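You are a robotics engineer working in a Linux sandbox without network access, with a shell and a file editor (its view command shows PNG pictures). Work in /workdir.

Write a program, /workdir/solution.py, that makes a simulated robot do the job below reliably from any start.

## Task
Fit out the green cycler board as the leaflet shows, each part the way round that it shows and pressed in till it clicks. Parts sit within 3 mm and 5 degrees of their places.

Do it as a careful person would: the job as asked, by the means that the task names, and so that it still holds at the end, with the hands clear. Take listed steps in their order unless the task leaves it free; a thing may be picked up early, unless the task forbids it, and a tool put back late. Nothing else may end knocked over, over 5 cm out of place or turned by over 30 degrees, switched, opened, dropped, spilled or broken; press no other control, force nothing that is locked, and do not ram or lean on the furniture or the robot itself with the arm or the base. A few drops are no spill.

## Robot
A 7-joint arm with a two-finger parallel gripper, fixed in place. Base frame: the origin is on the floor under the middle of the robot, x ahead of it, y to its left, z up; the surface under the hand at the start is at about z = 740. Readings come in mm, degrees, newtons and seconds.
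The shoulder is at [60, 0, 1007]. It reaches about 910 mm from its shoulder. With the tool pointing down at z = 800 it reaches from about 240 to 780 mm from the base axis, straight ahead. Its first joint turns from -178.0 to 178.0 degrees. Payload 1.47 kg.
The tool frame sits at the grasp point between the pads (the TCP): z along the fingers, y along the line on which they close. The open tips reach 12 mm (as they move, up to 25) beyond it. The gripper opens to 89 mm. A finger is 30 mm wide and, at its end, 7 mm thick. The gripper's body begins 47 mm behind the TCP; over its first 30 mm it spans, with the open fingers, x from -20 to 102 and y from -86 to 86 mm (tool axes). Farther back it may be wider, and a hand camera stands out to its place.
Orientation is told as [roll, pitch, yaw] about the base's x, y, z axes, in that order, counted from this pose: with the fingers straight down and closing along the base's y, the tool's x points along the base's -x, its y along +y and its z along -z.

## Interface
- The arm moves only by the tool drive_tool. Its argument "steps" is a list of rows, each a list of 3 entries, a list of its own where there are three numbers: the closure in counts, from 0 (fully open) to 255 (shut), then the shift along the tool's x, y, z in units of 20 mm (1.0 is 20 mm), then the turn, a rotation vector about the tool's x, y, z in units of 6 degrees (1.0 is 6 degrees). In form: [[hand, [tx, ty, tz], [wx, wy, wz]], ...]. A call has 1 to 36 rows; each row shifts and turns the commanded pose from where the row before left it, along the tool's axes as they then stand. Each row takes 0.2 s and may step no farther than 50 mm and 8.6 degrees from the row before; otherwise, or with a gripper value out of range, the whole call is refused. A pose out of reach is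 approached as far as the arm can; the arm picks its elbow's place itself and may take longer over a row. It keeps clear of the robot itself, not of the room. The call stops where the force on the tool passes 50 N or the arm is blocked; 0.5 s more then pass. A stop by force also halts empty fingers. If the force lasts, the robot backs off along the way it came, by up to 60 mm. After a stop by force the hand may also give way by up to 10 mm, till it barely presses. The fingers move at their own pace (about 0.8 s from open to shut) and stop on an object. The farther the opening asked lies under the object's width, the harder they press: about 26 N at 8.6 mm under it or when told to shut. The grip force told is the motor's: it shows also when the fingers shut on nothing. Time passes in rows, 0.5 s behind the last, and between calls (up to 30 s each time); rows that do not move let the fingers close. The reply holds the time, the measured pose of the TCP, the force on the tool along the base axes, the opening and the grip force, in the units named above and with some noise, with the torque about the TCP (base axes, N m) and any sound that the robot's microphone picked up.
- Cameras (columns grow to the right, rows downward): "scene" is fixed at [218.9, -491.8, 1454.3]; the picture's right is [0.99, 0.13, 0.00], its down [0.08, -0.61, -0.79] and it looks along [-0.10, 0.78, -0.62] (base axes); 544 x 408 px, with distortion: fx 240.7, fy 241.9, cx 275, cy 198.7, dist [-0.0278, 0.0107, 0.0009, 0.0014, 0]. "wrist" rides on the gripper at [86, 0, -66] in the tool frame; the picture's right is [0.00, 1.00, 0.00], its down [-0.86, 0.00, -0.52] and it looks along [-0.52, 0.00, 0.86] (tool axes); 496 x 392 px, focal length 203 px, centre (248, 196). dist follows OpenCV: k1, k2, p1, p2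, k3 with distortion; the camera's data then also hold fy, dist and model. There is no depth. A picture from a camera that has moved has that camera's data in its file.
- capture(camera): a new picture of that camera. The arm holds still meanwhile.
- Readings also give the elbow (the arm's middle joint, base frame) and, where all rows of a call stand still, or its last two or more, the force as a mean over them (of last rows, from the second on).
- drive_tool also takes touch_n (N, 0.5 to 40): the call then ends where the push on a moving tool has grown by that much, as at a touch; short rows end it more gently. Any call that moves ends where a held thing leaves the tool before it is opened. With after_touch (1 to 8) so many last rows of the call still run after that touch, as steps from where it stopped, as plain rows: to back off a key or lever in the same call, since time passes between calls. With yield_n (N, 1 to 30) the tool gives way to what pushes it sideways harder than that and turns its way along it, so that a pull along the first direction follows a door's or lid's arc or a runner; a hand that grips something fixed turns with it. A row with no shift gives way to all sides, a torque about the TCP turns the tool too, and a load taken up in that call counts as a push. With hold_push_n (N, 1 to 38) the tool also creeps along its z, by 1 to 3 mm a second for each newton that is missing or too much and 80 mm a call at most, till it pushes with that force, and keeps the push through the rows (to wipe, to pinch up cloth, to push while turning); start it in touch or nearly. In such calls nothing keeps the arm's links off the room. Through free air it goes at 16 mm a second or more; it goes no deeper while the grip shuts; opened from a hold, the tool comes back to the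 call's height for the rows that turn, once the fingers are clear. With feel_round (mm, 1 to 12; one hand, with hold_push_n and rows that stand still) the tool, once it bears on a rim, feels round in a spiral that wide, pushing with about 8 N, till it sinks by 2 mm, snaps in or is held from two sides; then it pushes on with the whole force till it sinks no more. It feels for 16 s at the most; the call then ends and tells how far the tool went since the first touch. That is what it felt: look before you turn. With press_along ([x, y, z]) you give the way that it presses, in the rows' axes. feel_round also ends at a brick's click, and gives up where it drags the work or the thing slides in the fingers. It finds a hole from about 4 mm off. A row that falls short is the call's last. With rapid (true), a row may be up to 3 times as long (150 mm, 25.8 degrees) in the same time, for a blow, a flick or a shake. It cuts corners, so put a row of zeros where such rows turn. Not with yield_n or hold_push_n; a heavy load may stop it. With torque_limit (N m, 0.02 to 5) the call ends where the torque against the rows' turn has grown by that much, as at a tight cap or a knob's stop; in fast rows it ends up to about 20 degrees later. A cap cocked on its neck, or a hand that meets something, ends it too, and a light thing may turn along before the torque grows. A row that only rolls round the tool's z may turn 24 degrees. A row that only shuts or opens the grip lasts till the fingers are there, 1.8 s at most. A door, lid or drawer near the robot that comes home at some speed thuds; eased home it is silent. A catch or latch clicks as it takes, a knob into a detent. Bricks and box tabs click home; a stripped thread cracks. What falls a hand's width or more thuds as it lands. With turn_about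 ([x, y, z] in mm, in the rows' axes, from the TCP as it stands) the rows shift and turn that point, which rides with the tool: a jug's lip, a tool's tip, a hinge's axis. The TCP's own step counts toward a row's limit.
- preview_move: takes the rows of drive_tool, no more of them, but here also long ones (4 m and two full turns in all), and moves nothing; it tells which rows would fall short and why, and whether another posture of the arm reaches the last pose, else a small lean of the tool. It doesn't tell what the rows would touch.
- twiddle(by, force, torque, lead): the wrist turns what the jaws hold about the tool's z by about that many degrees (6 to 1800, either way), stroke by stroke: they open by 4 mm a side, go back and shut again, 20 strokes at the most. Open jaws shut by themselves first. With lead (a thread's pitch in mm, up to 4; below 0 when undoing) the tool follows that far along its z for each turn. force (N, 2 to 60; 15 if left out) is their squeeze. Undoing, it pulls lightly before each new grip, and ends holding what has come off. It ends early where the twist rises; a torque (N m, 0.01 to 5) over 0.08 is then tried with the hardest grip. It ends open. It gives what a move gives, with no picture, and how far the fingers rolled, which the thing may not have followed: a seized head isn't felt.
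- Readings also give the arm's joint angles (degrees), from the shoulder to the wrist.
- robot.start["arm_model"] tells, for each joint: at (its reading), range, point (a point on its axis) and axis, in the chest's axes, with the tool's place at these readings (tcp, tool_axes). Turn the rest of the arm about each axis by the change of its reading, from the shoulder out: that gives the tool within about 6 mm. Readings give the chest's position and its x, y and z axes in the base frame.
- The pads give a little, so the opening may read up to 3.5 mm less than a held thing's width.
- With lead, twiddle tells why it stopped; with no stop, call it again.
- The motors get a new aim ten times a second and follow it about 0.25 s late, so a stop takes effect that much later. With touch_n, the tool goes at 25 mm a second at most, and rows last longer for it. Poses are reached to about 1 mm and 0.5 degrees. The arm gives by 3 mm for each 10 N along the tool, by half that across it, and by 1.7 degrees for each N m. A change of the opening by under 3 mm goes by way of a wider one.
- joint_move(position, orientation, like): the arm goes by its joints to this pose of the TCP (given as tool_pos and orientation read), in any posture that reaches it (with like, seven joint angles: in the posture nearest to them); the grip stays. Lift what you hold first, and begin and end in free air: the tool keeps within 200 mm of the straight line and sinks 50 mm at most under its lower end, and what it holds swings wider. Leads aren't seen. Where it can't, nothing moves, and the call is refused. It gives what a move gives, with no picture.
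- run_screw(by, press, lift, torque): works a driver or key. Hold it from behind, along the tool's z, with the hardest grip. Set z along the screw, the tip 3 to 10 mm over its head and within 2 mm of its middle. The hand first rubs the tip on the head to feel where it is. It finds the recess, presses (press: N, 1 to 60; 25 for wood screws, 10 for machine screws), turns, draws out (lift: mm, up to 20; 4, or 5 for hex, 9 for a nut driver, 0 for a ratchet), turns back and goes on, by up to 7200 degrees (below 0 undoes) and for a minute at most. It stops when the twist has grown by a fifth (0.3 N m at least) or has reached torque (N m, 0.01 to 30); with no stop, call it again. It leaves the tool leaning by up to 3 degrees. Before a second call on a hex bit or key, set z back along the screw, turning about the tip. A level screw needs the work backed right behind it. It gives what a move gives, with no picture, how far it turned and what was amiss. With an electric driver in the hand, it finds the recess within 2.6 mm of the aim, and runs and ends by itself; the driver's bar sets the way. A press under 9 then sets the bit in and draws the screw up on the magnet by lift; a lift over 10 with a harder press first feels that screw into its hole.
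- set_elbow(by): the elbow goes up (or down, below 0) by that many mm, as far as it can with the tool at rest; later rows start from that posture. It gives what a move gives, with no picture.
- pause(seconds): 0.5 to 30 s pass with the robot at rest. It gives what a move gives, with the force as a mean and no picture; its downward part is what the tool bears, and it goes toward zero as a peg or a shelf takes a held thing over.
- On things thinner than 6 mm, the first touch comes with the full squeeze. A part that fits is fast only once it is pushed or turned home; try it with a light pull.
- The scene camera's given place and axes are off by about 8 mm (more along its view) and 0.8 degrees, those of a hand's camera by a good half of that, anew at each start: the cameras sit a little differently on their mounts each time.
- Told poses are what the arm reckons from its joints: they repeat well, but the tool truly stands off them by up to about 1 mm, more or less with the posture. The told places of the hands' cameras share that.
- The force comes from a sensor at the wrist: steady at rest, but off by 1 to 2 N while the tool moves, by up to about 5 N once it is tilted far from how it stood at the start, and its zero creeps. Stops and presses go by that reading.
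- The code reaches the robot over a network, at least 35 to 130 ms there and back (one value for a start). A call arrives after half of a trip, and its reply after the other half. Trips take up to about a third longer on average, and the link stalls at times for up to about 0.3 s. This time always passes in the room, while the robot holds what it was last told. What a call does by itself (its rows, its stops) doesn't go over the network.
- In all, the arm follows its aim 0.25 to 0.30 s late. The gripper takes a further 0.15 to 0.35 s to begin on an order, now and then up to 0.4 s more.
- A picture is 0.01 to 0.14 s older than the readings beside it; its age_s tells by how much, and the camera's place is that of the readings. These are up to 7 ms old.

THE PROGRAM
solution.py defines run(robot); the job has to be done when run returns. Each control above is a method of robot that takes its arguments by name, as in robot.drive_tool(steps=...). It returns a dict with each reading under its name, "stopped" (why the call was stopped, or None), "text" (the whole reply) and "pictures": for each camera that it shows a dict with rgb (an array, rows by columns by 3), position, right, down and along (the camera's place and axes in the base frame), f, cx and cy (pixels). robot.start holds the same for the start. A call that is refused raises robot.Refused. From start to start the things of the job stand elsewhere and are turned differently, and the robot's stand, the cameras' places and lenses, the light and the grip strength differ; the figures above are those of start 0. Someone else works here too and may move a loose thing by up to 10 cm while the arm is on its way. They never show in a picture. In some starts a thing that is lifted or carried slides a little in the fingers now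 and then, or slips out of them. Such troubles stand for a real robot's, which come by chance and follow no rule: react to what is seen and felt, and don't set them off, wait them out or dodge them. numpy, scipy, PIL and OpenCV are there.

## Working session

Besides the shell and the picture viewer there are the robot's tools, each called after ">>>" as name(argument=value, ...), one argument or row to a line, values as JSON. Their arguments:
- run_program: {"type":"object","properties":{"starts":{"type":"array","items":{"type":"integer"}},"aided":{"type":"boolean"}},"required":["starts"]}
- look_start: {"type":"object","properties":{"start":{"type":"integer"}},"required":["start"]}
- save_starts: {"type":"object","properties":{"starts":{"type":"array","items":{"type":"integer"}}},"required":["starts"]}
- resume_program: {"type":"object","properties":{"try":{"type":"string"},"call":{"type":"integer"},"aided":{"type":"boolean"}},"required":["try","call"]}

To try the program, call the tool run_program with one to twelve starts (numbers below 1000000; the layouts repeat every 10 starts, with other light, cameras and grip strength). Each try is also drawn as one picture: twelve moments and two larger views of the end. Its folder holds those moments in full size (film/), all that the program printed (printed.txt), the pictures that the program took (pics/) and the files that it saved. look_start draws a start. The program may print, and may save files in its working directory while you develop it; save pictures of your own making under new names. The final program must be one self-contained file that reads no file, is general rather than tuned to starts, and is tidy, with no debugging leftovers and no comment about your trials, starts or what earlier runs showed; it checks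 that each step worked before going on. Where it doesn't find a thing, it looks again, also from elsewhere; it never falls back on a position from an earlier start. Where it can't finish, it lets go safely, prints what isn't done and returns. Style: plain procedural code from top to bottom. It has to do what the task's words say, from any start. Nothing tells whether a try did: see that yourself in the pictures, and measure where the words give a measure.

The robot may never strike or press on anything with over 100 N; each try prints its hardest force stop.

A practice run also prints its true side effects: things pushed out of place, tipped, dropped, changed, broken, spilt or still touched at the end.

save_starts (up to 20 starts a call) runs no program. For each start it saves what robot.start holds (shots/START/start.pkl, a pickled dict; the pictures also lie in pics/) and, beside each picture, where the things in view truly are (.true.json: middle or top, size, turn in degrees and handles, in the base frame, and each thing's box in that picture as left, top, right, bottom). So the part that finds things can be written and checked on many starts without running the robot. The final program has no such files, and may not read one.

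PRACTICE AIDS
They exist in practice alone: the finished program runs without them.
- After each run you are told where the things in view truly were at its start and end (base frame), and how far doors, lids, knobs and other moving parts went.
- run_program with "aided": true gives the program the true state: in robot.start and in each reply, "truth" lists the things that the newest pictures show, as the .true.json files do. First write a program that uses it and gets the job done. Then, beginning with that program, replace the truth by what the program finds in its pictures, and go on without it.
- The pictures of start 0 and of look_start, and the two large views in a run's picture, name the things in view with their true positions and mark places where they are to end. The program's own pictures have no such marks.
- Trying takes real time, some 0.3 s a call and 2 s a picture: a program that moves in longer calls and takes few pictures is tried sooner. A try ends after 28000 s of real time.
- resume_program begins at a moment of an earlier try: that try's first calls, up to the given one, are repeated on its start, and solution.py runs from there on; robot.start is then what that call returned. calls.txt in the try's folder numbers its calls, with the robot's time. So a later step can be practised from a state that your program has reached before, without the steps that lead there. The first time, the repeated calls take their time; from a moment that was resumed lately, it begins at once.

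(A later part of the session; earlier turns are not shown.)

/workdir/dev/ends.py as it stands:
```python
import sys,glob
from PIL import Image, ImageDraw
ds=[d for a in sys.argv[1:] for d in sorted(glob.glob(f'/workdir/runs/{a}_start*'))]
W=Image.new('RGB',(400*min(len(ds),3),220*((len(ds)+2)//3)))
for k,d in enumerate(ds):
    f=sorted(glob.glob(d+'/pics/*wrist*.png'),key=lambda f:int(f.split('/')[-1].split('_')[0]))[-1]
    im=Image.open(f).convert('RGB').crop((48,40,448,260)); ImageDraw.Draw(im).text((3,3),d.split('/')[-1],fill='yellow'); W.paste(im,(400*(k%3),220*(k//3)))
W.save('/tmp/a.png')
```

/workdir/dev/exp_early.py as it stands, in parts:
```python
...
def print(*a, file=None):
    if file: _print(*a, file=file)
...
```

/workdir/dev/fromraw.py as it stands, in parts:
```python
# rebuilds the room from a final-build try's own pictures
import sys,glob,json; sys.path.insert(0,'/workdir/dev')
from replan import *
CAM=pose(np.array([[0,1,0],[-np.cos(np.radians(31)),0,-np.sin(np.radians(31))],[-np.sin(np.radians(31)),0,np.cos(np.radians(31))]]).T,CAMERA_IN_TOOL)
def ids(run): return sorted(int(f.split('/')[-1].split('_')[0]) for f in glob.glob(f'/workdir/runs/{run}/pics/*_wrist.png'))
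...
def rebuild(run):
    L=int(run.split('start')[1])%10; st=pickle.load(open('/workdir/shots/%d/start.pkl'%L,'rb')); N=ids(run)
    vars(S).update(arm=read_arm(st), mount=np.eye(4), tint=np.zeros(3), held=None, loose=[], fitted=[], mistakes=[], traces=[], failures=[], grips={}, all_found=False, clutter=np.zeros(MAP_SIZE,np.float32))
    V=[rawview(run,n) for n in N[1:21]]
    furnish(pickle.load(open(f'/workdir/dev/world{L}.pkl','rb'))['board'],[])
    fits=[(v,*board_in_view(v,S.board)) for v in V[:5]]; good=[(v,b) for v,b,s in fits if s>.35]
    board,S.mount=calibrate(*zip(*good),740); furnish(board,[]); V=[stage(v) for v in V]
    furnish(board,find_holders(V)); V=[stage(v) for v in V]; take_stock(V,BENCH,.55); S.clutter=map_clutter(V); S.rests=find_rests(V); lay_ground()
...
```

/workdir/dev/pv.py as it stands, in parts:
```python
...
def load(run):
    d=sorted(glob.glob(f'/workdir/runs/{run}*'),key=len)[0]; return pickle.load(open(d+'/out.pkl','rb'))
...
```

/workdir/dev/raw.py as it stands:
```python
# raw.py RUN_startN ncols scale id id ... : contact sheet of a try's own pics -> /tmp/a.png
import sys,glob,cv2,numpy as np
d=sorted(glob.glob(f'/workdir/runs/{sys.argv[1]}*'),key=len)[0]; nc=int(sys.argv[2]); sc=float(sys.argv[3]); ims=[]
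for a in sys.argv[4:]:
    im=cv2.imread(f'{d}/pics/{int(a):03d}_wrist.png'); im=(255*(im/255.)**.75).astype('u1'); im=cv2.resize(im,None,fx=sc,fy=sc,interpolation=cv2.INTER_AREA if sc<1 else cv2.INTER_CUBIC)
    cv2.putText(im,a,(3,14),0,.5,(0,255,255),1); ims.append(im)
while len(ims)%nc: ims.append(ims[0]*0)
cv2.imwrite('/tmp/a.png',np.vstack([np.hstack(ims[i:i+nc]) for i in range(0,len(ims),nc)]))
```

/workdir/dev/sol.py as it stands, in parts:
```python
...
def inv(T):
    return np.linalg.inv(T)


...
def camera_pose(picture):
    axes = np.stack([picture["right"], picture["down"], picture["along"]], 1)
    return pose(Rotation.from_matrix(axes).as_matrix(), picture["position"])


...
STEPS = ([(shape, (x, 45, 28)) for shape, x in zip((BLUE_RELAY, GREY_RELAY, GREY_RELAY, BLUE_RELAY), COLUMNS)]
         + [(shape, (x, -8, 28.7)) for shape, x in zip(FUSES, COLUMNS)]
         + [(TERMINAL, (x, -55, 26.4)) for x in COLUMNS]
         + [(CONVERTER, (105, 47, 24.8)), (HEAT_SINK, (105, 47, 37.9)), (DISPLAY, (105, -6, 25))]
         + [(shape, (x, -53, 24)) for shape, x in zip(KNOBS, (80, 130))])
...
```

>>> run_program(
  starts=[155,156,157,158,159],
)

```text
start 155: the program ran to its end; ended at 1334 s after 832 calls; force stops 0; side effects: none; picture: runs/080_start155/film.png
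truly, at the start (base frame, mm): blue relay middle [328.0, 582.0, 758.0], turned 107.0 degrees; terminal block middle [482.0, 106.0, 751.0], turned -133.0 degrees; grey relay middle [332.0, 246.0, 758.0], turned 126.0 degrees; terminal block middle [843.0, 6.0, 753.0], turned 29.0 degrees; grey relay middle [172.0, 414.0, 758.0], turned -1.0 degrees; blue fuse middle [180.0, 346.0, 744.0], turned -37.0 degrees; terminal block middle [758.0, -77.0, 753.0], turned -114.0 degrees; blue relay middle [319.0, 452.0, 766.0], turned 135.0 degrees; terminal block middle [644.0, -101.0, 753.0], turned 86.0 degrees; converter module middle [643.0, 91.0, 753.0], turned -139.0 degrees; display module middle [550.0, 58.0, 750.0], turned 132.0 degrees; red knob middle [694.0, 148.0, 748.0], turned 129.0 degrees; white knob middle [528.0, 7.0, 748.0], turned -159.0 degrees; heat sink middle [852.0, 143.0, 751.0], turned 11.0 degrees
truly, at the end (base frame, mm): blue relay middle [472.0, 355.0, 776.0], turned -46.0 degrees; red fuse middle [434.0, 318.0, 774.0], turned 135.0 degrees; terminal block middle [507.0, 179.0, 771.0], turned -45.0 degrees; grey relay middle [542.0, 285.0, 776.0], turned -45.0 degrees; yellow fuse middle [470.0, 283.0, 774.0], turned 135.0 degrees; terminal block middle [436.0, 250.0, 771.0], turned -46.0 degrees; grey relay middle [507.0, 320.0, 776.0], turned -45.0 degrees; blue fuse middle [505.0, 247.0, 774.0], turned 135.0 degrees; terminal block middle [401.0, 285.0, 771.0], turned -45.0 degrees; blue relay middle [578.0, 249.0, 776.0], turned -45.0 degrees; green fuse middle [540.0, 212.0, 774.0], turned 135.0 degrees; terminal block middle [472.0, 214.0, 771.0], turned -45.0 degrees; converter module middle [636.0, 194.0, 768.0], turned -45.0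 degrees; display module middle [598.0, 157.0, 768.0], turned -45.0 degrees; red knob middle [547.0, 141.0, 772.0], turned 13.0 degrees; white knob middle [583.0, 106.0, 772.0], turned -136.0 degrees

start 156: the program ran to its end; ended at 1458 s after 999 calls; force stops 0; side effects: none; picture: runs/080_start156/film.png
truly, at the start (base frame, mm): blue relay middle [373.0, 524.0, 758.0], turned -137.0 degrees; red fuse middle [165.0, 308.0, 744.0], turned -67.0 degrees; terminal block middle [728.0, -177.0, 753.0], turned 47.0 degrees; grey relay middle [450.0, 490.0, 758.0], turned -34.0 degrees; yellow fuse middle [181.0, 363.0, 744.0], turned -111.0 degrees; terminal block middle [549.0, -28.0, 753.0], turned 34.0 degrees; grey relay middle [368.0, 145.0, 753.0], turned -161.0 degrees; blue fuse middle [245.0, 221.0, 744.0], turned 69.0 degrees; terminal block middle [465.0, 65.0, 753.0], turned -113.0 degrees; blue relay middle [324.0, 499.0, 758.0], turned 18.0 degrees; green fuse middle [332.0, 157.0, 744.0], turned 161.0 degrees; terminal block middle [717.0, 91.0, 753.0], turned -122.0 degrees; converter module middle [835.0, -52.0, 753.0], turned -133.0 degrees; display module middle [716.0, -40.0, 760.0], turned -45.0 degrees; red knob middle [875.0, -6.0, 748.0], turned 16.0 degrees; white knob middle [449.0, 12.0, 748.0], turned -39.0 degrees
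truly, at the end (base frame, mm): blue relay middle [471.0, 284.0, 776.0], turned -46.0 degrees; red fuse middle [434.0, 247.0, 774.0], turned 135.0 degrees; terminal block middle [507.0, 108.0, 771.0], turned -45.0 degrees; grey relay middle [507.0, 249.0, 776.0], turned -45.0 degrees; yellow fuse middle [469.0, 212.0, 774.0], turned 135.0 degrees; terminal block middle [401.0, 214.0, 771.0], turned -45.0 degrees; grey relay middle [542.0, 214.0, 776.0], turned -45.0 degrees; blue fuse middle [505.0, 177.0, 774.0], turned -45.0 degrees; terminal block middle [436.0, 179.0, 771.0], turned -45.0 degrees; blue relay middle [578.0, 179.0, 776.0], turned -45.0 degrees; green fuse middle [540.0, 141.0, 774.0], turned 135.0 degrees; terminal block middle [472.0, 144.0, 771.0], turned -46.0 degrees; converter module middle [636.0, 124.0, 768.0], turned -45.0 degrees; display module middle [598.0, 86.0, 768.0], turned -45.0 degrees; red knob middle [547.0, 71.0, 772.0], turned 10.0 degrees; white knob middle [583.0, 35.0, 772.0], turned -166.0 degrees

start 157: the program ran to its end; ended at 1513 s after 996 calls; force stops 0; side effects: none; picture: runs/080_start157/film.png
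truly, at the start (base frame, mm): blue relay middle [359.0, 387.0, 756.0], turned 44.0 degrees; red fuse middle [68.0, 385.0, 744.0], turned -43.0 degrees; terminal block middle [591.0, 113.0, 755.0], turned 134.0 degrees; grey relay middle [110.0, 354.0, 758.0], turned -42.0 degrees; yellow fuse middle [271.0, 215.0, 744.0], turned -33.0 degrees; terminal block middle [359.0, 152.0, 751.0], turned -94.0 degrees; grey relay middle [461.0, 608.0, 758.0], turned 143.0 degrees; blue fuse middle [310.0, 244.0, 747.0], turned 34.0 degrees; terminal block middle [757.0, 123.0, 753.0], turned -135.0 degrees; blue relay middle [128.0, 459.0, 758.0], turned 147.0 degrees; green fuse middle [137.0, 319.0, 744.0], turned 52.0 degrees; terminal block middle [462.0, -13.0, 753.0], turned 28.0 degrees; converter module middle [443.0, 64.0, 750.0], turned -21.0 degrees; display module middle [800.0, 148.0, 750.0], turned -26.0 degrees; red knob middle [528.0, -13.0, 765.0], turned -144.0 degrees; white knob middle [761.0, 49.0, 765.0], turned 160.0 degrees
truly, at the end (base frame, mm): blue relay middle [507.0, 250.0, 776.0], turned -45.0 degrees; red fuse middle [363.0, 318.0, 774.0], turned 135.0 degrees; terminal block middle [366.0, 250.0, 771.0], turned -45.0 degrees; grey relay middle [436.0, 320.0, 776.0], turned -45.0 degrees; yellow fuse middle [399.0, 283.0, 774.0], turned -45.0 degrees; terminal block middle [401.0, 214.0, 771.0], turned -45.0 degrees; grey relay middle [472.0, 285.0, 776.0], turned -45.0 degrees; blue fuse middle [434.0, 247.0, 774.0], turned 135.0 degrees; terminal block middle [436.0, 179.0, 771.0], turned -45.0 degrees; blue relay middle [401.0, 356.0, 776.0], turned -45.0 degrees; green fuse middle [470.0, 212.0, 774.0], turned 135.0 degrees;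 terminal block middle [330.0, 285.0, 771.0], turned -45.0 degrees; converter module middle [565.0, 194.0, 768.0], turned -45.0 degrees; display module middle [527.0, 157.0, 768.0], turned -45.0 degrees; red knob middle [477.0, 141.0, 772.0], turned 109.0 degrees; white knob middle [512.0, 106.0, 772.0], turned -78.0 degrees

start 158: the program ran to its end; ended at 1093 s after 743 calls; force stops 0; side effects: none; picture: runs/080_start158/film.png
truly, at the start (base frame, mm): blue relay middle [412.0, 619.0, 758.0], turned 93.0 degrees; red fuse middle [330.0, 271.0, 744.0], turned 174.0 degrees; terminal block middle [894.0, 145.0, 753.0], turned 88.0 degrees; grey relay middle [414.0, 445.0, 758.0], turned -131.0 degrees; yellow fuse middle [353.0, 219.0, 744.0], turned -52.0 degrees; terminal block middle [565.0, -48.0, 753.0], turned 59.0 degrees; grey relay middle [370.0, 400.0, 758.0], turned -125.0 degrees; blue fuse middle [190.0, 328.0, 744.0], turned 48.0 degrees; terminal block middle [780.0, 24.0, 753.0], turned -126.0 degrees; blue relay middle [194.0, 507.0, 758.0], turned 18.0 degrees; green fuse middle [96.0, 504.0, 744.0], turned -138.0 degrees; terminal block middle [624.0, -104.0, 753.0], turned 86.0 degrees; converter module middle [519.0, 86.0, 750.0], turned -139.0 degrees; display module middle [777.0, 152.0, 755.0], turned 31.0 degrees; red knob middle [650.0, 220.0, 764.0], turned 112.0 degrees; white knob middle [450.0, 66.0, 748.0], turned 81.0 degrees
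truly, at the end (base frame, mm): blue relay middle [543.0, 285.0, 776.0], turned -45.0 degrees; red fuse middle [399.0, 353.0, 774.0], turned 135.0 degrees; terminal block middle [472.0, 214.0, 771.0], turned -45.0 degrees; grey relay middle [471.0, 355.0, 776.0], turned -45.0 degrees; yellow fuse middle [434.0, 318.0, 774.0], turned 135.0 degrees; terminal block middle [436.0, 250.0, 771.0], turned -45.0 degrees; grey relay middle [507.0, 321.0, 776.0], turned -45.0 degrees; blue fuse middle [470.0, 283.0, 774.0], turned 135.0 degrees; terminal block middle [366.0, 320.0, 771.0], turned -45.0 degrees; blue relay middle [436.0, 391.0, 776.0], turned -45.0 degrees; green fuse middle [505.0, 247.0, 774.0], turned 135.0 degrees; terminal block middle [401.0, 285.0, 771.0], turned -44.0 degrees; converter module middle [600.0, 230.0, 768.0], turned -45.0 degrees; display module middle [563.0, 193.0, 768.0], turned -45.0 degrees; red knob middle [512.0, 177.0, 772.0], turned 54.0 degrees; white knob middle [547.0, 141.0, 772.0], turned -9.0 degrees

start 159: the program ran to its end; ended at 1380 s after 892 calls; force stops 0; side effects: none; picture: runs/080_start159/film.png
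truly, at the start (base frame, mm): blue relay middle [375.0, 136.0, 753.0], turned 117.0 degrees; red fuse middle [336.0, 367.0, 745.0], turned 44.0 degrees; terminal block middle [616.0, -147.0, 753.0], turned 27.0 degrees; grey relay middle [294.0, 614.0, 758.0], turned 84.0 degrees; yellow fuse middle [254.0, 248.0, 744.0], turned 147.0 degrees; terminal block middle [307.0, 194.0, 753.0], turned -69.0 degrees; grey relay middle [214.0, 558.0, 758.0], turned -24.0 degrees; blue fuse middle [134.0, 323.0, 744.0], turned 15.0 degrees; terminal block middle [658.0, -108.0, 748.0], turned 27.0 degrees; blue relay middle [100.0, 446.0, 755.0], turned 132.0 degrees; green fuse middle [429.0, 563.0, 744.0], turned -156.0 degrees; terminal block middle [821.0, 171.0, 753.0], turned 32.0 degrees; converter module middle [442.0, 105.0, 754.0], turned -115.0 degrees; display module middle [517.0, 59.0, 754.0], turned -175.0 degrees; red knob middle [499.0, 138.0, 764.0], turned 42.0 degrees; white knob middle [577.0, 91.0, 750.0], turned 56.0 degrees
truly, at the end (base frame, mm): blue relay middle [507.0, 250.0, 776.0], turned -46.0 degrees; red fuse middle [363.0, 318.0, 774.0], turned 135.0 degrees; terminal block middle [366.0, 250.0, 771.0], turned -45.0 degrees; grey relay middle [471.0, 285.0, 776.0], turned -45.0 degrees; yellow fuse middle [399.0, 283.0, 774.0], turned 135.0 degrees; terminal block middle [330.0, 285.0, 771.0], turned -45.0 degrees; grey relay middle [436.0, 320.0, 776.0], turned -45.0 degrees; blue fuse middle [434.0, 248.0, 774.0], turned 135.0 degrees; terminal block middle [436.0, 179.0, 771.0], turned -45.0 degrees; blue relay middle [401.0, 356.0, 776.0], turned -45.0 degrees; green fuse middle [470.0, 212.0, 774.0], turned 135.0 degrees;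 terminal block middle [401.0, 214.0, 771.0], turned -46.0 degrees; converter module middle [565.0, 195.0, 768.0], turned -45.0 degrees; display module middle [527.0, 157.0, 768.0], turned -45.0 degrees; red knob middle [477.0, 141.0, 772.0], turned 115.0 degrees; white knob middle [512.0, 106.0, 772.0], turned 30.0 degrees
```

```bash
cd /workdir; wc -c runs/080_start*/printed.txt; python dev/ends.py 080
```

```text
0 runs/080_start155/printed.txt
0 runs/080_start156/printed.txt
0 runs/080_start157/printed.txt
0 runs/080_start158/printed.txt
0 runs/080_start159/printed.txt
0 total
```

View /tmp/a.png

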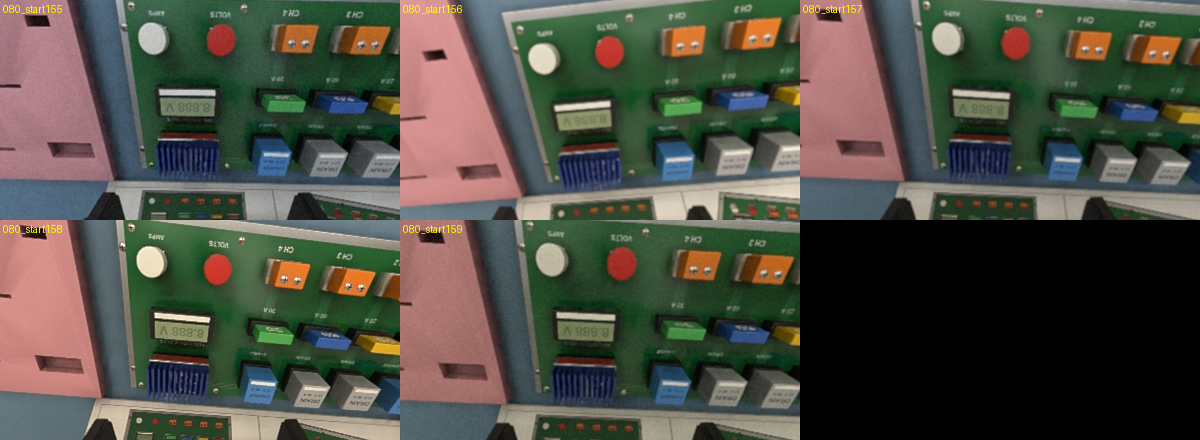

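>>> run_program(
  starts=[160,161,162,163,164],
)

```text
start 160: the program ran to its end; ended at 2024 s after 1400 calls; force stops 0; side effects: none; picture: runs/081_start160/film.png
truly, at the start (base frame, mm): blue relay middle [356.0, 183.0, 758.0], turned -150.0 degrees; red fuse middle [298.0, 560.0, 744.0], turned 23.0 degrees; terminal block middle [413.0, 34.0, 753.0], turned -2.0 degrees; grey relay middle [234.0, 299.0, 758.0], turned 116.0 degrees; yellow fuse middle [429.0, 125.0, 747.0], turned -2.0 degrees; terminal block middle [702.0, 127.0, 751.0], turned -126.0 degrees; grey relay middle [269.0, 182.0, 758.0], turned 54.0 degrees; blue fuse middle [343.0, 646.0, 744.0], turned 179.0 degrees; terminal block middle [772.0, 214.0, 753.0], turned 15.0 degrees; blue relay middle [363.0, 563.0, 758.0], turned 97.0 degrees; green fuse middle [78.0, 477.0, 744.0], turned -49.0 degrees; terminal block middle [259.0, 251.0, 753.0], turned 84.0 degrees; converter module middle [623.0, 112.0, 760.0], turned -48.0 degrees; display module middle [371.0, 89.0, 750.0], turned 111.0 degrees; red knob middle [387.0, 237.0, 764.0], turned 146.0 degrees; white knob middle [399.0, 321.0, 764.0], turned -23.0 degrees
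truly, at the end (base frame, mm): blue relay middle [365.0, 391.0, 776.0], turned -45.0 degrees; red fuse middle [328.0, 354.0, 774.0], turned -45.0 degrees; terminal block middle [295.0, 320.0, 771.0], turned -44.0 degrees; grey relay middle [401.0, 356.0, 776.0], turned -45.0 degrees; yellow fuse middle [363.0, 318.0, 774.0], turned 135.0 degrees; terminal block middle [401.0, 214.0, 771.0], turned -44.0 degrees; grey relay middle [436.0, 320.0, 776.0], turned -45.0 degrees; blue fuse middle [399.0, 283.0, 774.0], turned 135.0 degrees; terminal block middle [366.0, 250.0, 771.0], turned -45.0 degrees; blue relay middle [471.0, 285.0, 776.0], turned -44.0 degrees; green fuse middle [434.0, 247.0, 774.0], turned 135.0 degrees; terminal block middle [330.0, 285.0, 771.0], turned -45.0 degrees; converter module middle [530.0, 230.0, 768.0], turned -45.0 degrees; display module middle [492.0, 192.0, 769.0], turned -44.0 degrees; red knob middle [441.0, 177.0, 772.0], turned -7.0 degrees; white knob middle [477.0, 141.0, 772.0], turned -59.0 degrees

start 161: the program ran to its end; ended at 1827 s after 1127 calls; force stops 0; side effects: none; picture: runs/081_start161/film.png
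truly, at the start (base frame, mm): blue relay middle [334.0, 633.0, 758.0], turned 33.0 degrees; red fuse middle [397.0, 209.0, 744.0], turned -90.0 degrees; terminal block middle [775.0, 19.0, 753.0], turned -172.0 degrees; grey relay middle [145.0, 472.0, 758.0], turned -175.0 degrees; yellow fuse middle [377.0, 254.0, 748.0], turned -26.0 degrees; terminal block middle [369.0, 157.0, 753.0], turned -145.0 degrees; grey relay middle [325.0, 197.0, 758.0], turned 172.0 degrees; blue fuse middle [377.0, 395.0, 748.0], turned -168.0 degrees; terminal block middle [431.0, 139.0, 753.0], turned -72.0 degrees; blue relay middle [279.0, 271.0, 758.0], turned 164.0 degrees; green fuse middle [384.0, 544.0, 744.0], turned -112.0 degrees; terminal block middle [493.0, 94.0, 753.0], turned -147.0 degrees; converter module middle [781.0, 95.0, 760.0], turned -131.0 degrees; display module middle [508.0, 16.0, 750.0], turned -59.0 degrees; red knob middle [698.0, -6.0, 765.0], turned -10.0 degrees; white knob middle [665.0, -25.0, 765.0], turned -27.0 degrees
truly, at the end (base frame, mm): blue relay middle [543.0, 285.0, 776.0], turned -45.0 degrees; red fuse middle [399.0, 353.0, 774.0], turned 135.0 degrees; terminal block middle [401.0, 285.0, 771.0], turned -45.0 degrees; grey relay middle [507.0, 320.0, 776.0], turned -45.0 degrees; yellow fuse middle [434.0, 318.0, 774.0], turned 135.0 degrees; terminal block middle [472.0, 214.0, 771.0], turned -45.0 degrees; grey relay middle [472.0, 356.0, 776.0], turned -45.0 degrees; blue fuse middle [470.0, 283.0, 774.0], turned 135.0 degrees; terminal block middle [436.0, 250.0, 771.0], turned -45.0 degrees; blue relay middle [436.0, 391.0, 776.0], turned -45.0 degrees; green fuse middle [505.0, 247.0, 774.0], turned -45.0 degrees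; terminal block middle [366.0, 320.0, 771.0], turned -45.0 degrees; converter module middle [600.0, 229.0, 769.0], turned -45.0 degrees; display module middle [563.0, 192.0, 768.0], turned -45.0 degrees; red knob middle [512.0, 177.0, 772.0], turned 66.0 degrees; white knob middle [547.0, 141.0, 772.0], turned -10.0 degrees

start 162: the program ran to its end; ended at 1274 s after 893 calls; force stops 0; side effects: none; picture: runs/081_start162/film.png
truly, at the start (base frame, mm): blue relay middle [430.0, 118.0, 758.0], turned -175.0 degrees; red fuse middle [216.0, 311.0, 744.0], turned -93.0 degrees; terminal block middle [514.0, 40.0, 753.0], turned 15.0 degrees; grey relay middle [299.0, 251.0, 758.0], turned -131.0 degrees; yellow fuse middle [169.0, 339.0, 744.0], turned -37.0 degrees; terminal block middle [484.0, 70.0, 753.0], turned -7.0 degrees; grey relay middle [337.0, 362.0, 758.0], turned 130.0 degrees; blue fuse middle [387.0, 584.0, 744.0], turned 129.0 degrees; terminal block middle [718.0, -35.0, 753.0], turned -82.0 degrees; blue relay middle [153.0, 479.0, 758.0], turned 89.0 degrees; green fuse middle [122.0, 413.0, 744.0], turned 142.0 degrees; terminal block middle [382.0, 225.0, 753.0], turned 136.0 degrees; converter module middle [699.0, 144.0, 760.0], turned -45.0 degrees; display module middle [606.0, 147.0, 752.0], turned 52.0 degrees; red knob middle [533.0, 175.0, 764.0], turned -107.0 degrees; white knob middle [499.0, 276.0, 764.0], turned -49.0 degrees
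truly, at the end (base frame, mm): blue relay middle [542.0, 285.0, 776.0], turned -45.0 degrees; red fuse middle [399.0, 354.0, 774.0], turned 135.0 degrees; terminal block middle [436.0, 250.0, 771.0], turned -45.0 degrees; grey relay middle [472.0, 356.0, 776.0], turned -45.0 degrees; yellow fuse middle [434.0, 318.0, 774.0], turned 135.0 degrees; terminal block middle [401.0, 285.0, 771.0], turned -45.0 degrees; grey relay middle [507.0, 320.0, 776.0], turned -46.0 degrees; blue fuse middle [470.0, 283.0, 774.0], turned 135.0 degrees; terminal block middle [472.0, 214.0, 771.0], turned -45.0 degrees; blue relay middle [436.0, 391.0, 776.0], turned -45.0 degrees; green fuse middle [505.0, 247.0, 774.0], turned 135.0 degrees; terminal block middle [366.0, 320.0, 771.0], turned -44.0 degrees; converter module middle [600.0, 230.0, 768.0], turned -45.0 degrees; display module middle [563.0, 192.0, 768.0], turned -44.0 degrees; red knob middle [512.0, 177.0, 772.0], turned 72.0 degrees; white knob middle [547.0, 141.0, 772.0], turned -4.0 degrees

start 163: the program ran to its end; ended at 1279 s after 827 calls; force stops 0; side effects: none; picture: runs/081_start163/film.png
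truly, at the start (base frame, mm): blue relay middle [375.0, 102.0, 758.0], turned 56.0 degrees; red fuse middle [491.0, 11.0, 744.0], turned 126.0 degrees; terminal block middle [812.0, -152.0, 753.0], turned -60.0 degrees; grey relay middle [455.0, 446.0, 758.0], turned -4.0 degrees; yellow fuse middle [324.0, 128.0, 744.0], turned 139.0 degrees; terminal block middle [531.0, -34.0, 753.0], turned -20.0 degrees; grey relay middle [221.0, 229.0, 758.0], turned 134.0 degrees; blue fuse middle [386.0, 206.0, 747.0], turned -24.0 degrees; terminal block middle [598.0, -133.0, 753.0], turned 30.0 degrees; blue relay middle [263.0, 190.0, 758.0], turned -151.0 degrees; green fuse middle [431.0, 56.0, 744.0], turned 109.0 degrees; terminal block middle [728.0, 40.0, 748.0], turned -127.0 degrees; converter module middle [769.0, 3.0, 760.0], turned -45.0 degrees; display module middle [916.0, 63.0, 750.0], turned 143.0 degrees; red knob middle [568.0, -73.0, 748.0], turned -167.0 degrees; white knob middle [631.0, -172.0, 748.0], turned 58.0 degrees
truly, at the end (base frame, mm): blue relay middle [507.0, 250.0, 776.0], turned -45.0 degrees; red fuse middle [470.0, 212.0, 774.0], turned 135.0 degrees; terminal block middle [507.0, 108.0, 771.0], turned -45.0 degrees; grey relay middle [542.0, 214.0, 776.0], turned -45.0 degrees; yellow fuse middle [505.0, 177.0, 774.0], turned 135.0 degrees; terminal block middle [436.0, 179.0, 771.0], turned -45.0 degrees; grey relay middle [578.0, 179.0, 776.0], turned -45.0 degrees; blue fuse middle [540.0, 141.0, 774.0], turned 135.0 degrees; terminal block middle [472.0, 144.0, 771.0], turned -45.0 degrees; blue relay middle [613.0, 143.0, 776.0], turned -45.0 degrees; green fuse middle [575.0, 106.0, 774.0], turned 135.0 degrees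; terminal block middle [542.0, 73.0, 771.0], turned -45.0 degrees; converter module middle [671.0, 88.0, 768.0], turned -45.0 degrees; display module middle [633.0, 50.0, 769.0], turned -45.0 degrees; red knob middle [583.0, 35.0, 772.0], turned -21.0 degrees; white knob middle [618.0, 0.0, 772.0], turned -124.0 degrees

start 164: the program ran to its end; ended at 1167 s after 816 calls; force stops 0; side effects: none; picture: runs/081_start164/film.png
truly, at the start (base frame, mm): blue relay middle [84.0, 486.0, 758.0], turned -132.0 degrees; red fuse middle [421.0, 104.0, 744.0], turned 123.0 degrees; terminal block middle [463.0, 68.0, 753.0], turned -94.0 degrees; grey relay middle [226.0, 564.0, 758.0], turned 173.0 degrees; yellow fuse middle [267.0, 286.0, 744.0], turned -83.0 degrees; terminal block middle [586.0, 112.0, 753.0], turned -159.0 degrees; grey relay middle [314.0, 210.0, 758.0], turned 41.0 degrees; blue fuse middle [256.0, 215.0, 744.0], turned -149.0 degrees; terminal block middle [620.0, 145.0, 751.0], turned 153.0 degrees; blue relay middle [378.0, 612.0, 758.0], turned -142.0 degrees; green fuse middle [303.0, 336.0, 746.0], turned -135.0 degrees; terminal block middle [364.0, 157.0, 753.0], turned -20.0 degrees; converter module middle [810.0, 195.0, 750.0], turned 42.0 degrees; display module middle [634.0, -117.0, 749.0], turned 50.0 degrees; red knob middle [597.0, 65.0, 765.0], turned -120.0 degrees; white knob middle [469.0, 238.0, 764.0], turned -113.0 degrees
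truly, at the end (base frame, mm): blue relay middle [401.0, 356.0, 776.0], turned -45.0 degrees; red fuse middle [363.0, 318.0, 774.0], turned 135.0 degrees; terminal block middle [330.0, 285.0, 771.0], turned -46.0 degrees; grey relay middle [472.0, 285.0, 776.0], turned -46.0 degrees; yellow fuse middle [399.0, 283.0, 774.0], turned 135.0 degrees; terminal block middle [401.0, 214.0, 771.0], turned -45.0 degrees; grey relay middle [436.0, 320.0, 776.0], turned -45.0 degrees; blue fuse middle [434.0, 247.0, 774.0], turned 135.0 degrees; terminal block middle [436.0, 179.0, 771.0], turned -45.0 degrees; blue relay middle [507.0, 250.0, 776.0], turned -45.0 degrees; green fuse middle [469.0, 212.0, 774.0], turned 135.0 degrees; terminal block middle [366.0, 250.0, 771.0], turned -45.0 degrees; converter module middle [565.0, 194.0, 768.0], turned -45.0 degrees; display module middle [527.0, 156.0, 769.0], turned -46.0 degrees; red knob middle [477.0, 141.0, 772.0], turned 91.0 degrees; white knob middle [512.0, 106.0, 772.0], turned -125.0 degrees
```

```bash
cd /workdir; wc -c runs/081_start*/printed.txt | tail -1; ls runs/081_start160; cat > dev/order.py <<'EOF'
# order.py RUN_startN...: seats visited (tool over a seat in a picture) and search episodes, from the pictures' camera data
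import sys; sys.path.insert(0,'/workdir/dev')
from fromraw import *
for run in sys.argv[1:]:
    L=int(run.split('start')[1])%10; B=pickle.load(open(f'/workdir/dev/world{L}.pkl','rb'))['board']; seq=[]; far=[]
    for n in ids(run)[21:]:
        told=camera_pose(json.load(open(f'/workdir/runs/{run}/pics/{n:03d}_wrist.json'))); M=inv(B)@told@inv(CAM); p=M[:3,3]
        cam=(inv(B)@told)[:3,3]
        d=[np.hypot(p[0]-a[0],p[1]-a[1])+(30 if (k==13 and p[2]<66) else 0) for k,(s,a) in enumerate(STEPS)]; k=int(np.argmin(d))
        if d[k]<20 and p[2]<80:
            if not seq or seq[-1][0]!=k: seq.append((k,n))
        if cam[2]>195: far.append(n)
    grp=[]
    N=ids(run)
    for n in far:
        if grp and N.index(n)-N.index(grp[-1][-1])<=2: grp[-1].append(n)
        else: grp.append([n])
    print(run,[k for k,n in seq],'searches',[(g[0],len(g)) for g in grp if len(g)>1])
EOF
OMP_NUM_THREADS=1 python dev/order.py 080_start15{5,6,7,8,9} 081_start16{0,1,2,3,4} 079_start15{0,1,2,3,4}; python dev/ends.py 081
```

```text
0 total
calls.txt
film
film.png
pics
printed.txt
solution.py
080_start155 [2, 3, 8, 9, 11, 12, 14, 15, 16] searches [(885, 3)]
080_start156 [0, 1, 8, 9, 11, 12, 14, 16] searches [(140, 3), (1052, 3)]
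080_start157 [0, 6, 8, 9, 10, 12, 14, 15, 16] searches [(589, 3), (937, 3), (1051, 3)]
080_start158 [3, 8, 9, 10, 11, 12, 14, 15, 16] searches [(789, 3)]
080_start159 [8, 9, 11, 12, 14, 15] searches [(808, 2), (939, 4)]
081_start160 [0, 8, 9, 10, 11, 12, 14, 15, 16] searches [(778, 3), (1189, 3), (1459, 3)]
081_start161 [0, 8, 10, 11, 12, 14, 15, 16] searches [(148, 3), (609, 3), (902, 18), (1182, 3)]
081_start162 [1, 15, 3, 8, 9, 10, 12, 14, 15, 16] searches [(305, 3), (437, 3), (942, 3)]
081_start163 [0, 1, 8, 9, 10, 11, 12, 14, 15, 16] searches [(278, 3), (879, 3)]
081_start164 [0, 1, 3, 8, 9, 11, 12, 14, 15, 16] searches [(865, 3)]
079_start150 [0, 8, 9, 10, 11, 12, 14, 15, 16] searches [(195, 3), (290, 6), (526, 3), (1000, 3)]
079_start151 [0, 1, 8, 9, 10, 11, 14, 15, 16, 12] searches [(544, 18), (1636, 18), (1823, 3), (2119, 18), (2258, 3)]
079_start152 [3, 8, 9, 10, 12, 14, 15, 16] searches [(383, 3), (835, 3)]
079_start153 [0, 1, 8, 9, 10, 11, 12, 14, 15, 16] searches [(771, 3)]
079_start154 [1, 6, 8, 9, 11, 12, 14, 15, 16] searches [(726, 3), (947, 3)]
```

View /tmp/a.png

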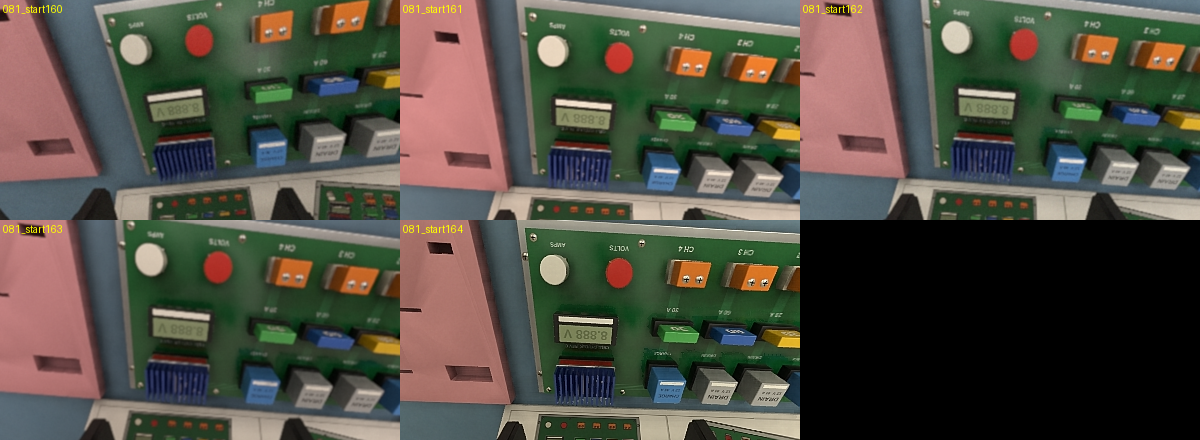

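```bash
cd /workdir && cat > /tmp/ep.py <<'EOF'
import sys,glob,cv2,numpy as np
rows=[]
for a in sys.argv[1:]:
    run,n=a.split('@'); N=sorted(int(f.split('/')[-1].split('_')[0]) for f in glob.glob(f'/workdir/runs/{run}/pics/*_wrist.png')); i=N.index(int(n)); row=[]
    for k in N[i-3:i+3]:
        im=cv2.imread(f'/workdir/runs/{run}/pics/{k:03d}_wrist.png'); im=(255*(im/255.)**.75).astype('u1'); im=cv2.resize(im,None,fx=.52,fy=.52,interpolation=cv2.INTER_AREA)
        cv2.putText(im,f'{run[-3:]}:{k}',(3,14),0,.5,(0,255,255),1); row.append(im)
    rows.append(np.hstack(row))
cv2.imwrite('/tmp/a.png',np.vstack(rows))
EOF
python /tmp/ep.py 080_start156@140 080_start157@589 080_start157@937 081_start160@778 081_start160@1189; cp /tmp/a.png /tmp/b.png; python /tmp/ep.py 081_start161@148 081_start161@609 081_start162@305 081_start162@437 081_start163@278
sed -i 's/d\[k\]<20 and p\[2\]<80/d[k]<24 and p[2]<100/; s/print(run,\[k for k,n in seq\]/print(run," ".join("%d@%d"%s for s in seq)/' dev/order.py; OMP_NUM_THREADS=1 python dev/order.py 080_start15{5,6,7,8,9} 081_start16{0,1,2,3,4}
```

```text
080_start155 0@126 1@163 2@196 3@274 4@333 8@345 9@394 5@407 6@457 7@516 8@547 9@579 10@625 11@684 12@742 14@808 15@840 16@869 searches [(885, 3)]
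080_start156 0@118 1@233 2@306 3@341 8@418 5@452 6@515 11@547 8@581 9@610 10@639 11@669 12@753 14@967 15@997 16@1034 searches [(140, 3), (1052, 3)]
080_start157 0@121 1@159 2@231 3@263 4@342 5@406 6@464 7@554 8@616 9@642 2@665 10@751 11@797 12@836 14@925 15@998 16@1034 searches [(589, 3), (937, 3), (1051, 3)]
080_start158 0@118 1@151 2@185 3@221 8@282 9@349 5@361 10@410 11@442 8@471 9@501 10@536 11@566 12@647 14@710 15@744 16@777 searches [(789, 3)]
080_start159 0@117 1@152 2@184 3@259 4@332 5@395 6@462 15@482 7@557 8@589 9@620 10@650 11@710 12@752 14@837 15@869 16@939 searches [(808, 2), (939, 4)]
081_start160 0@154 1@193 2@250 3@280 4@350 6@722 11@754 8@805 9@836 10@861 11@940 12@996 14@1085 15@1146 16@1174 5@1428 searches [(778, 3), (1189, 3), (1459, 3)]
081_start161 0@180 1@211 2@243 3@273 4@336 5@399 6@463 10@475 7@527 11@540 8@557 9@589 10@635 11@668 12@885 14@1079 15@1131 16@1167 searches [(148, 3), (609, 3), (902, 18), (1182, 3)]
081_start162 0@121 1@189 2@224 15@242 3@334 4@367 5@468 9@481 6@531 11@592 8@628 9@661 10@694 11@737 12@789 14@861 15@895 16@925 searches [(305, 3), (437, 3), (942, 3)]
081_start163 0@119 1@149 2@183 3@217 8@252 5@306 9@318 6@430 11@461 8@494 9@527 10@561 11@625 12@683 14@789 15@839 16@866 searches [(278, 3), (879, 3)]
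081_start164 0@121 1@185 2@220 3@251 4@313 5@378 6@412 7@447 11@460 8@483 9@514 10@540 11@598 12@657 14@786 15@818 16@848 searches [(865, 3)]
```

View /tmp/b.png

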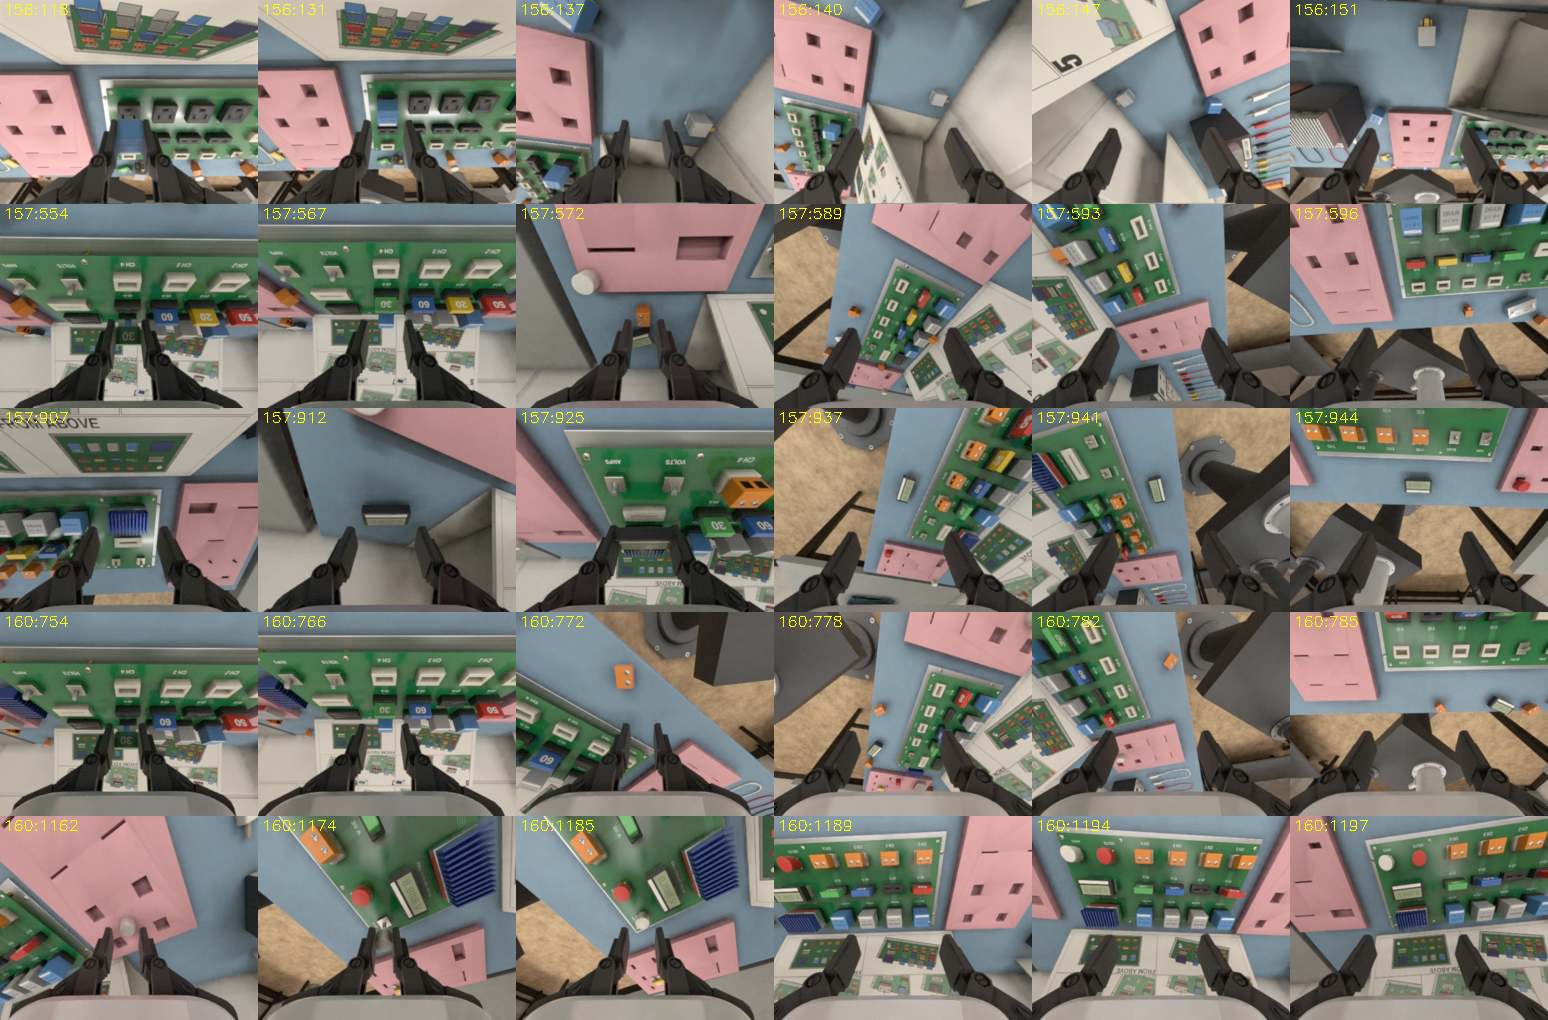

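View /tmp/a.png

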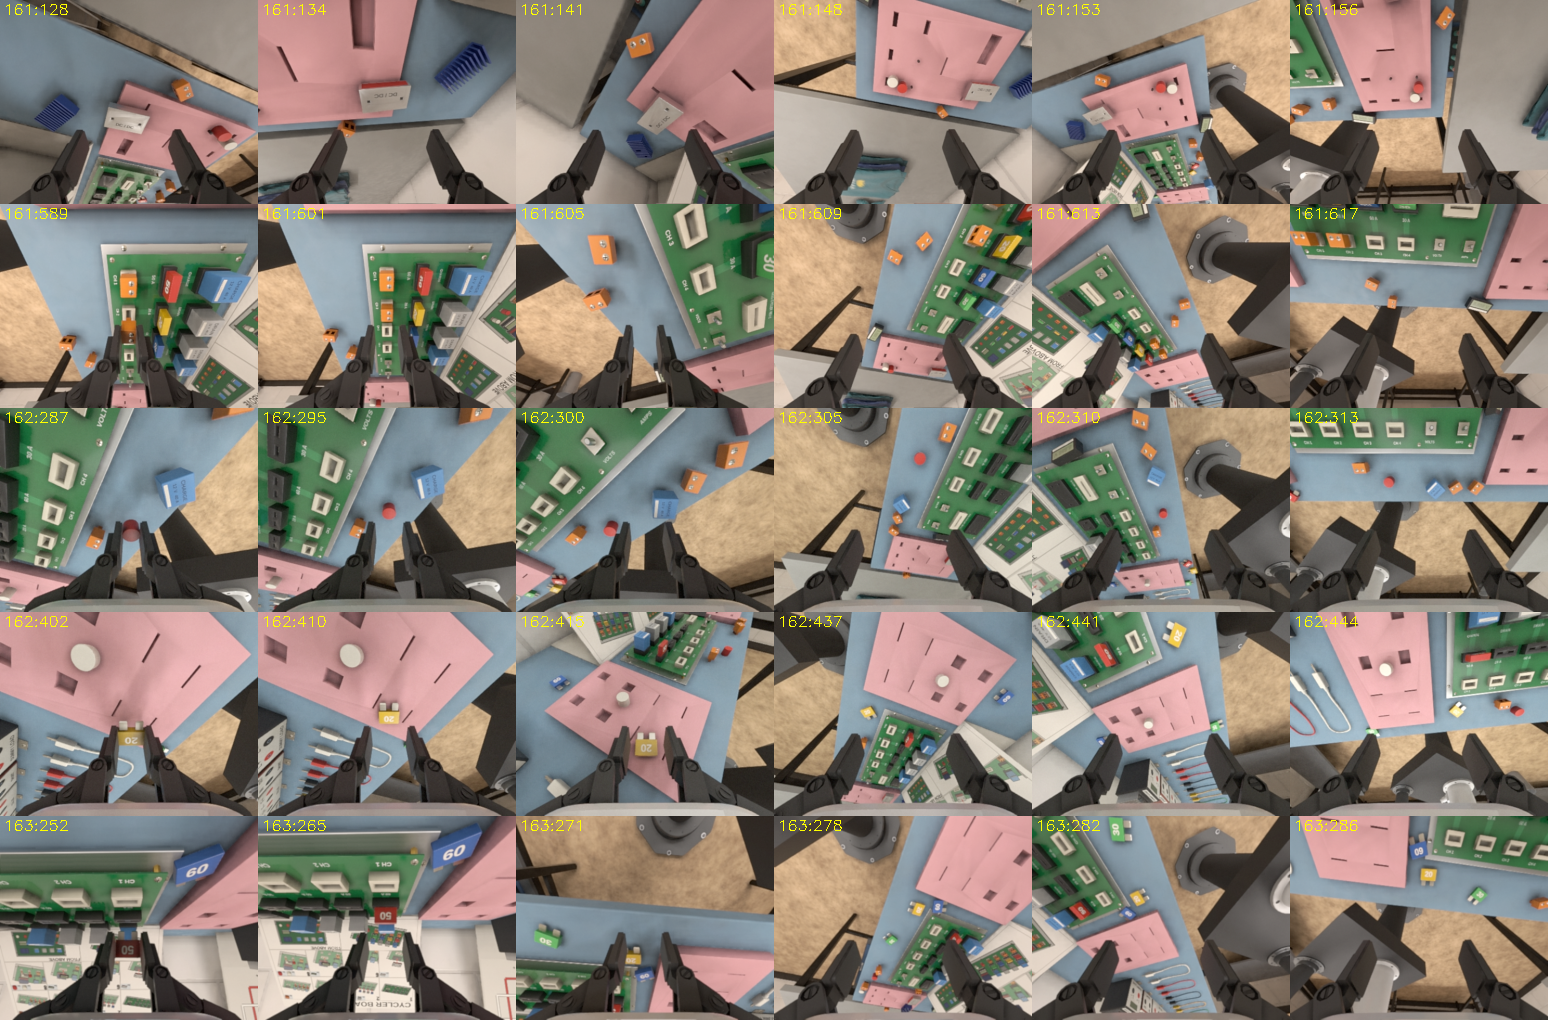

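```bash
cd /workdir; N=$(ls runs/081_start160/pics | grep wrist.png | sed 's/_.*//' | sort -n); A=$(echo $N | tr ' ' '\n' | awk '($1>362 && $1<670)' | tr '\n' ' '); B=$(echo $N | tr ' ' '\n' | awk '($1>1197 && $1<1450)' | tr '\n' ' '); echo $A; echo $B; python dev/raw.py 081_start160 8 0.42 $(echo $A | cut -d' ' -f1-24) $(echo $B | tr ' ' '\n' | tail -16)
```

```text
363 369 386 393 396 407 414 417 429 436 439 452 459 462 473 481 487 498 505 512 522 529 536 549 556 562 573 580 583 593 601 604 618 625 628 643 650 653 667
1204 1218 1225 1228 1238 1245 1248 1262 1269 1272 1283 1290 1293 1306 1313 1316 1326 1333 1336 1346 1354 1360 1370 1377 1383 1401 1408 1413 1428 1443
```

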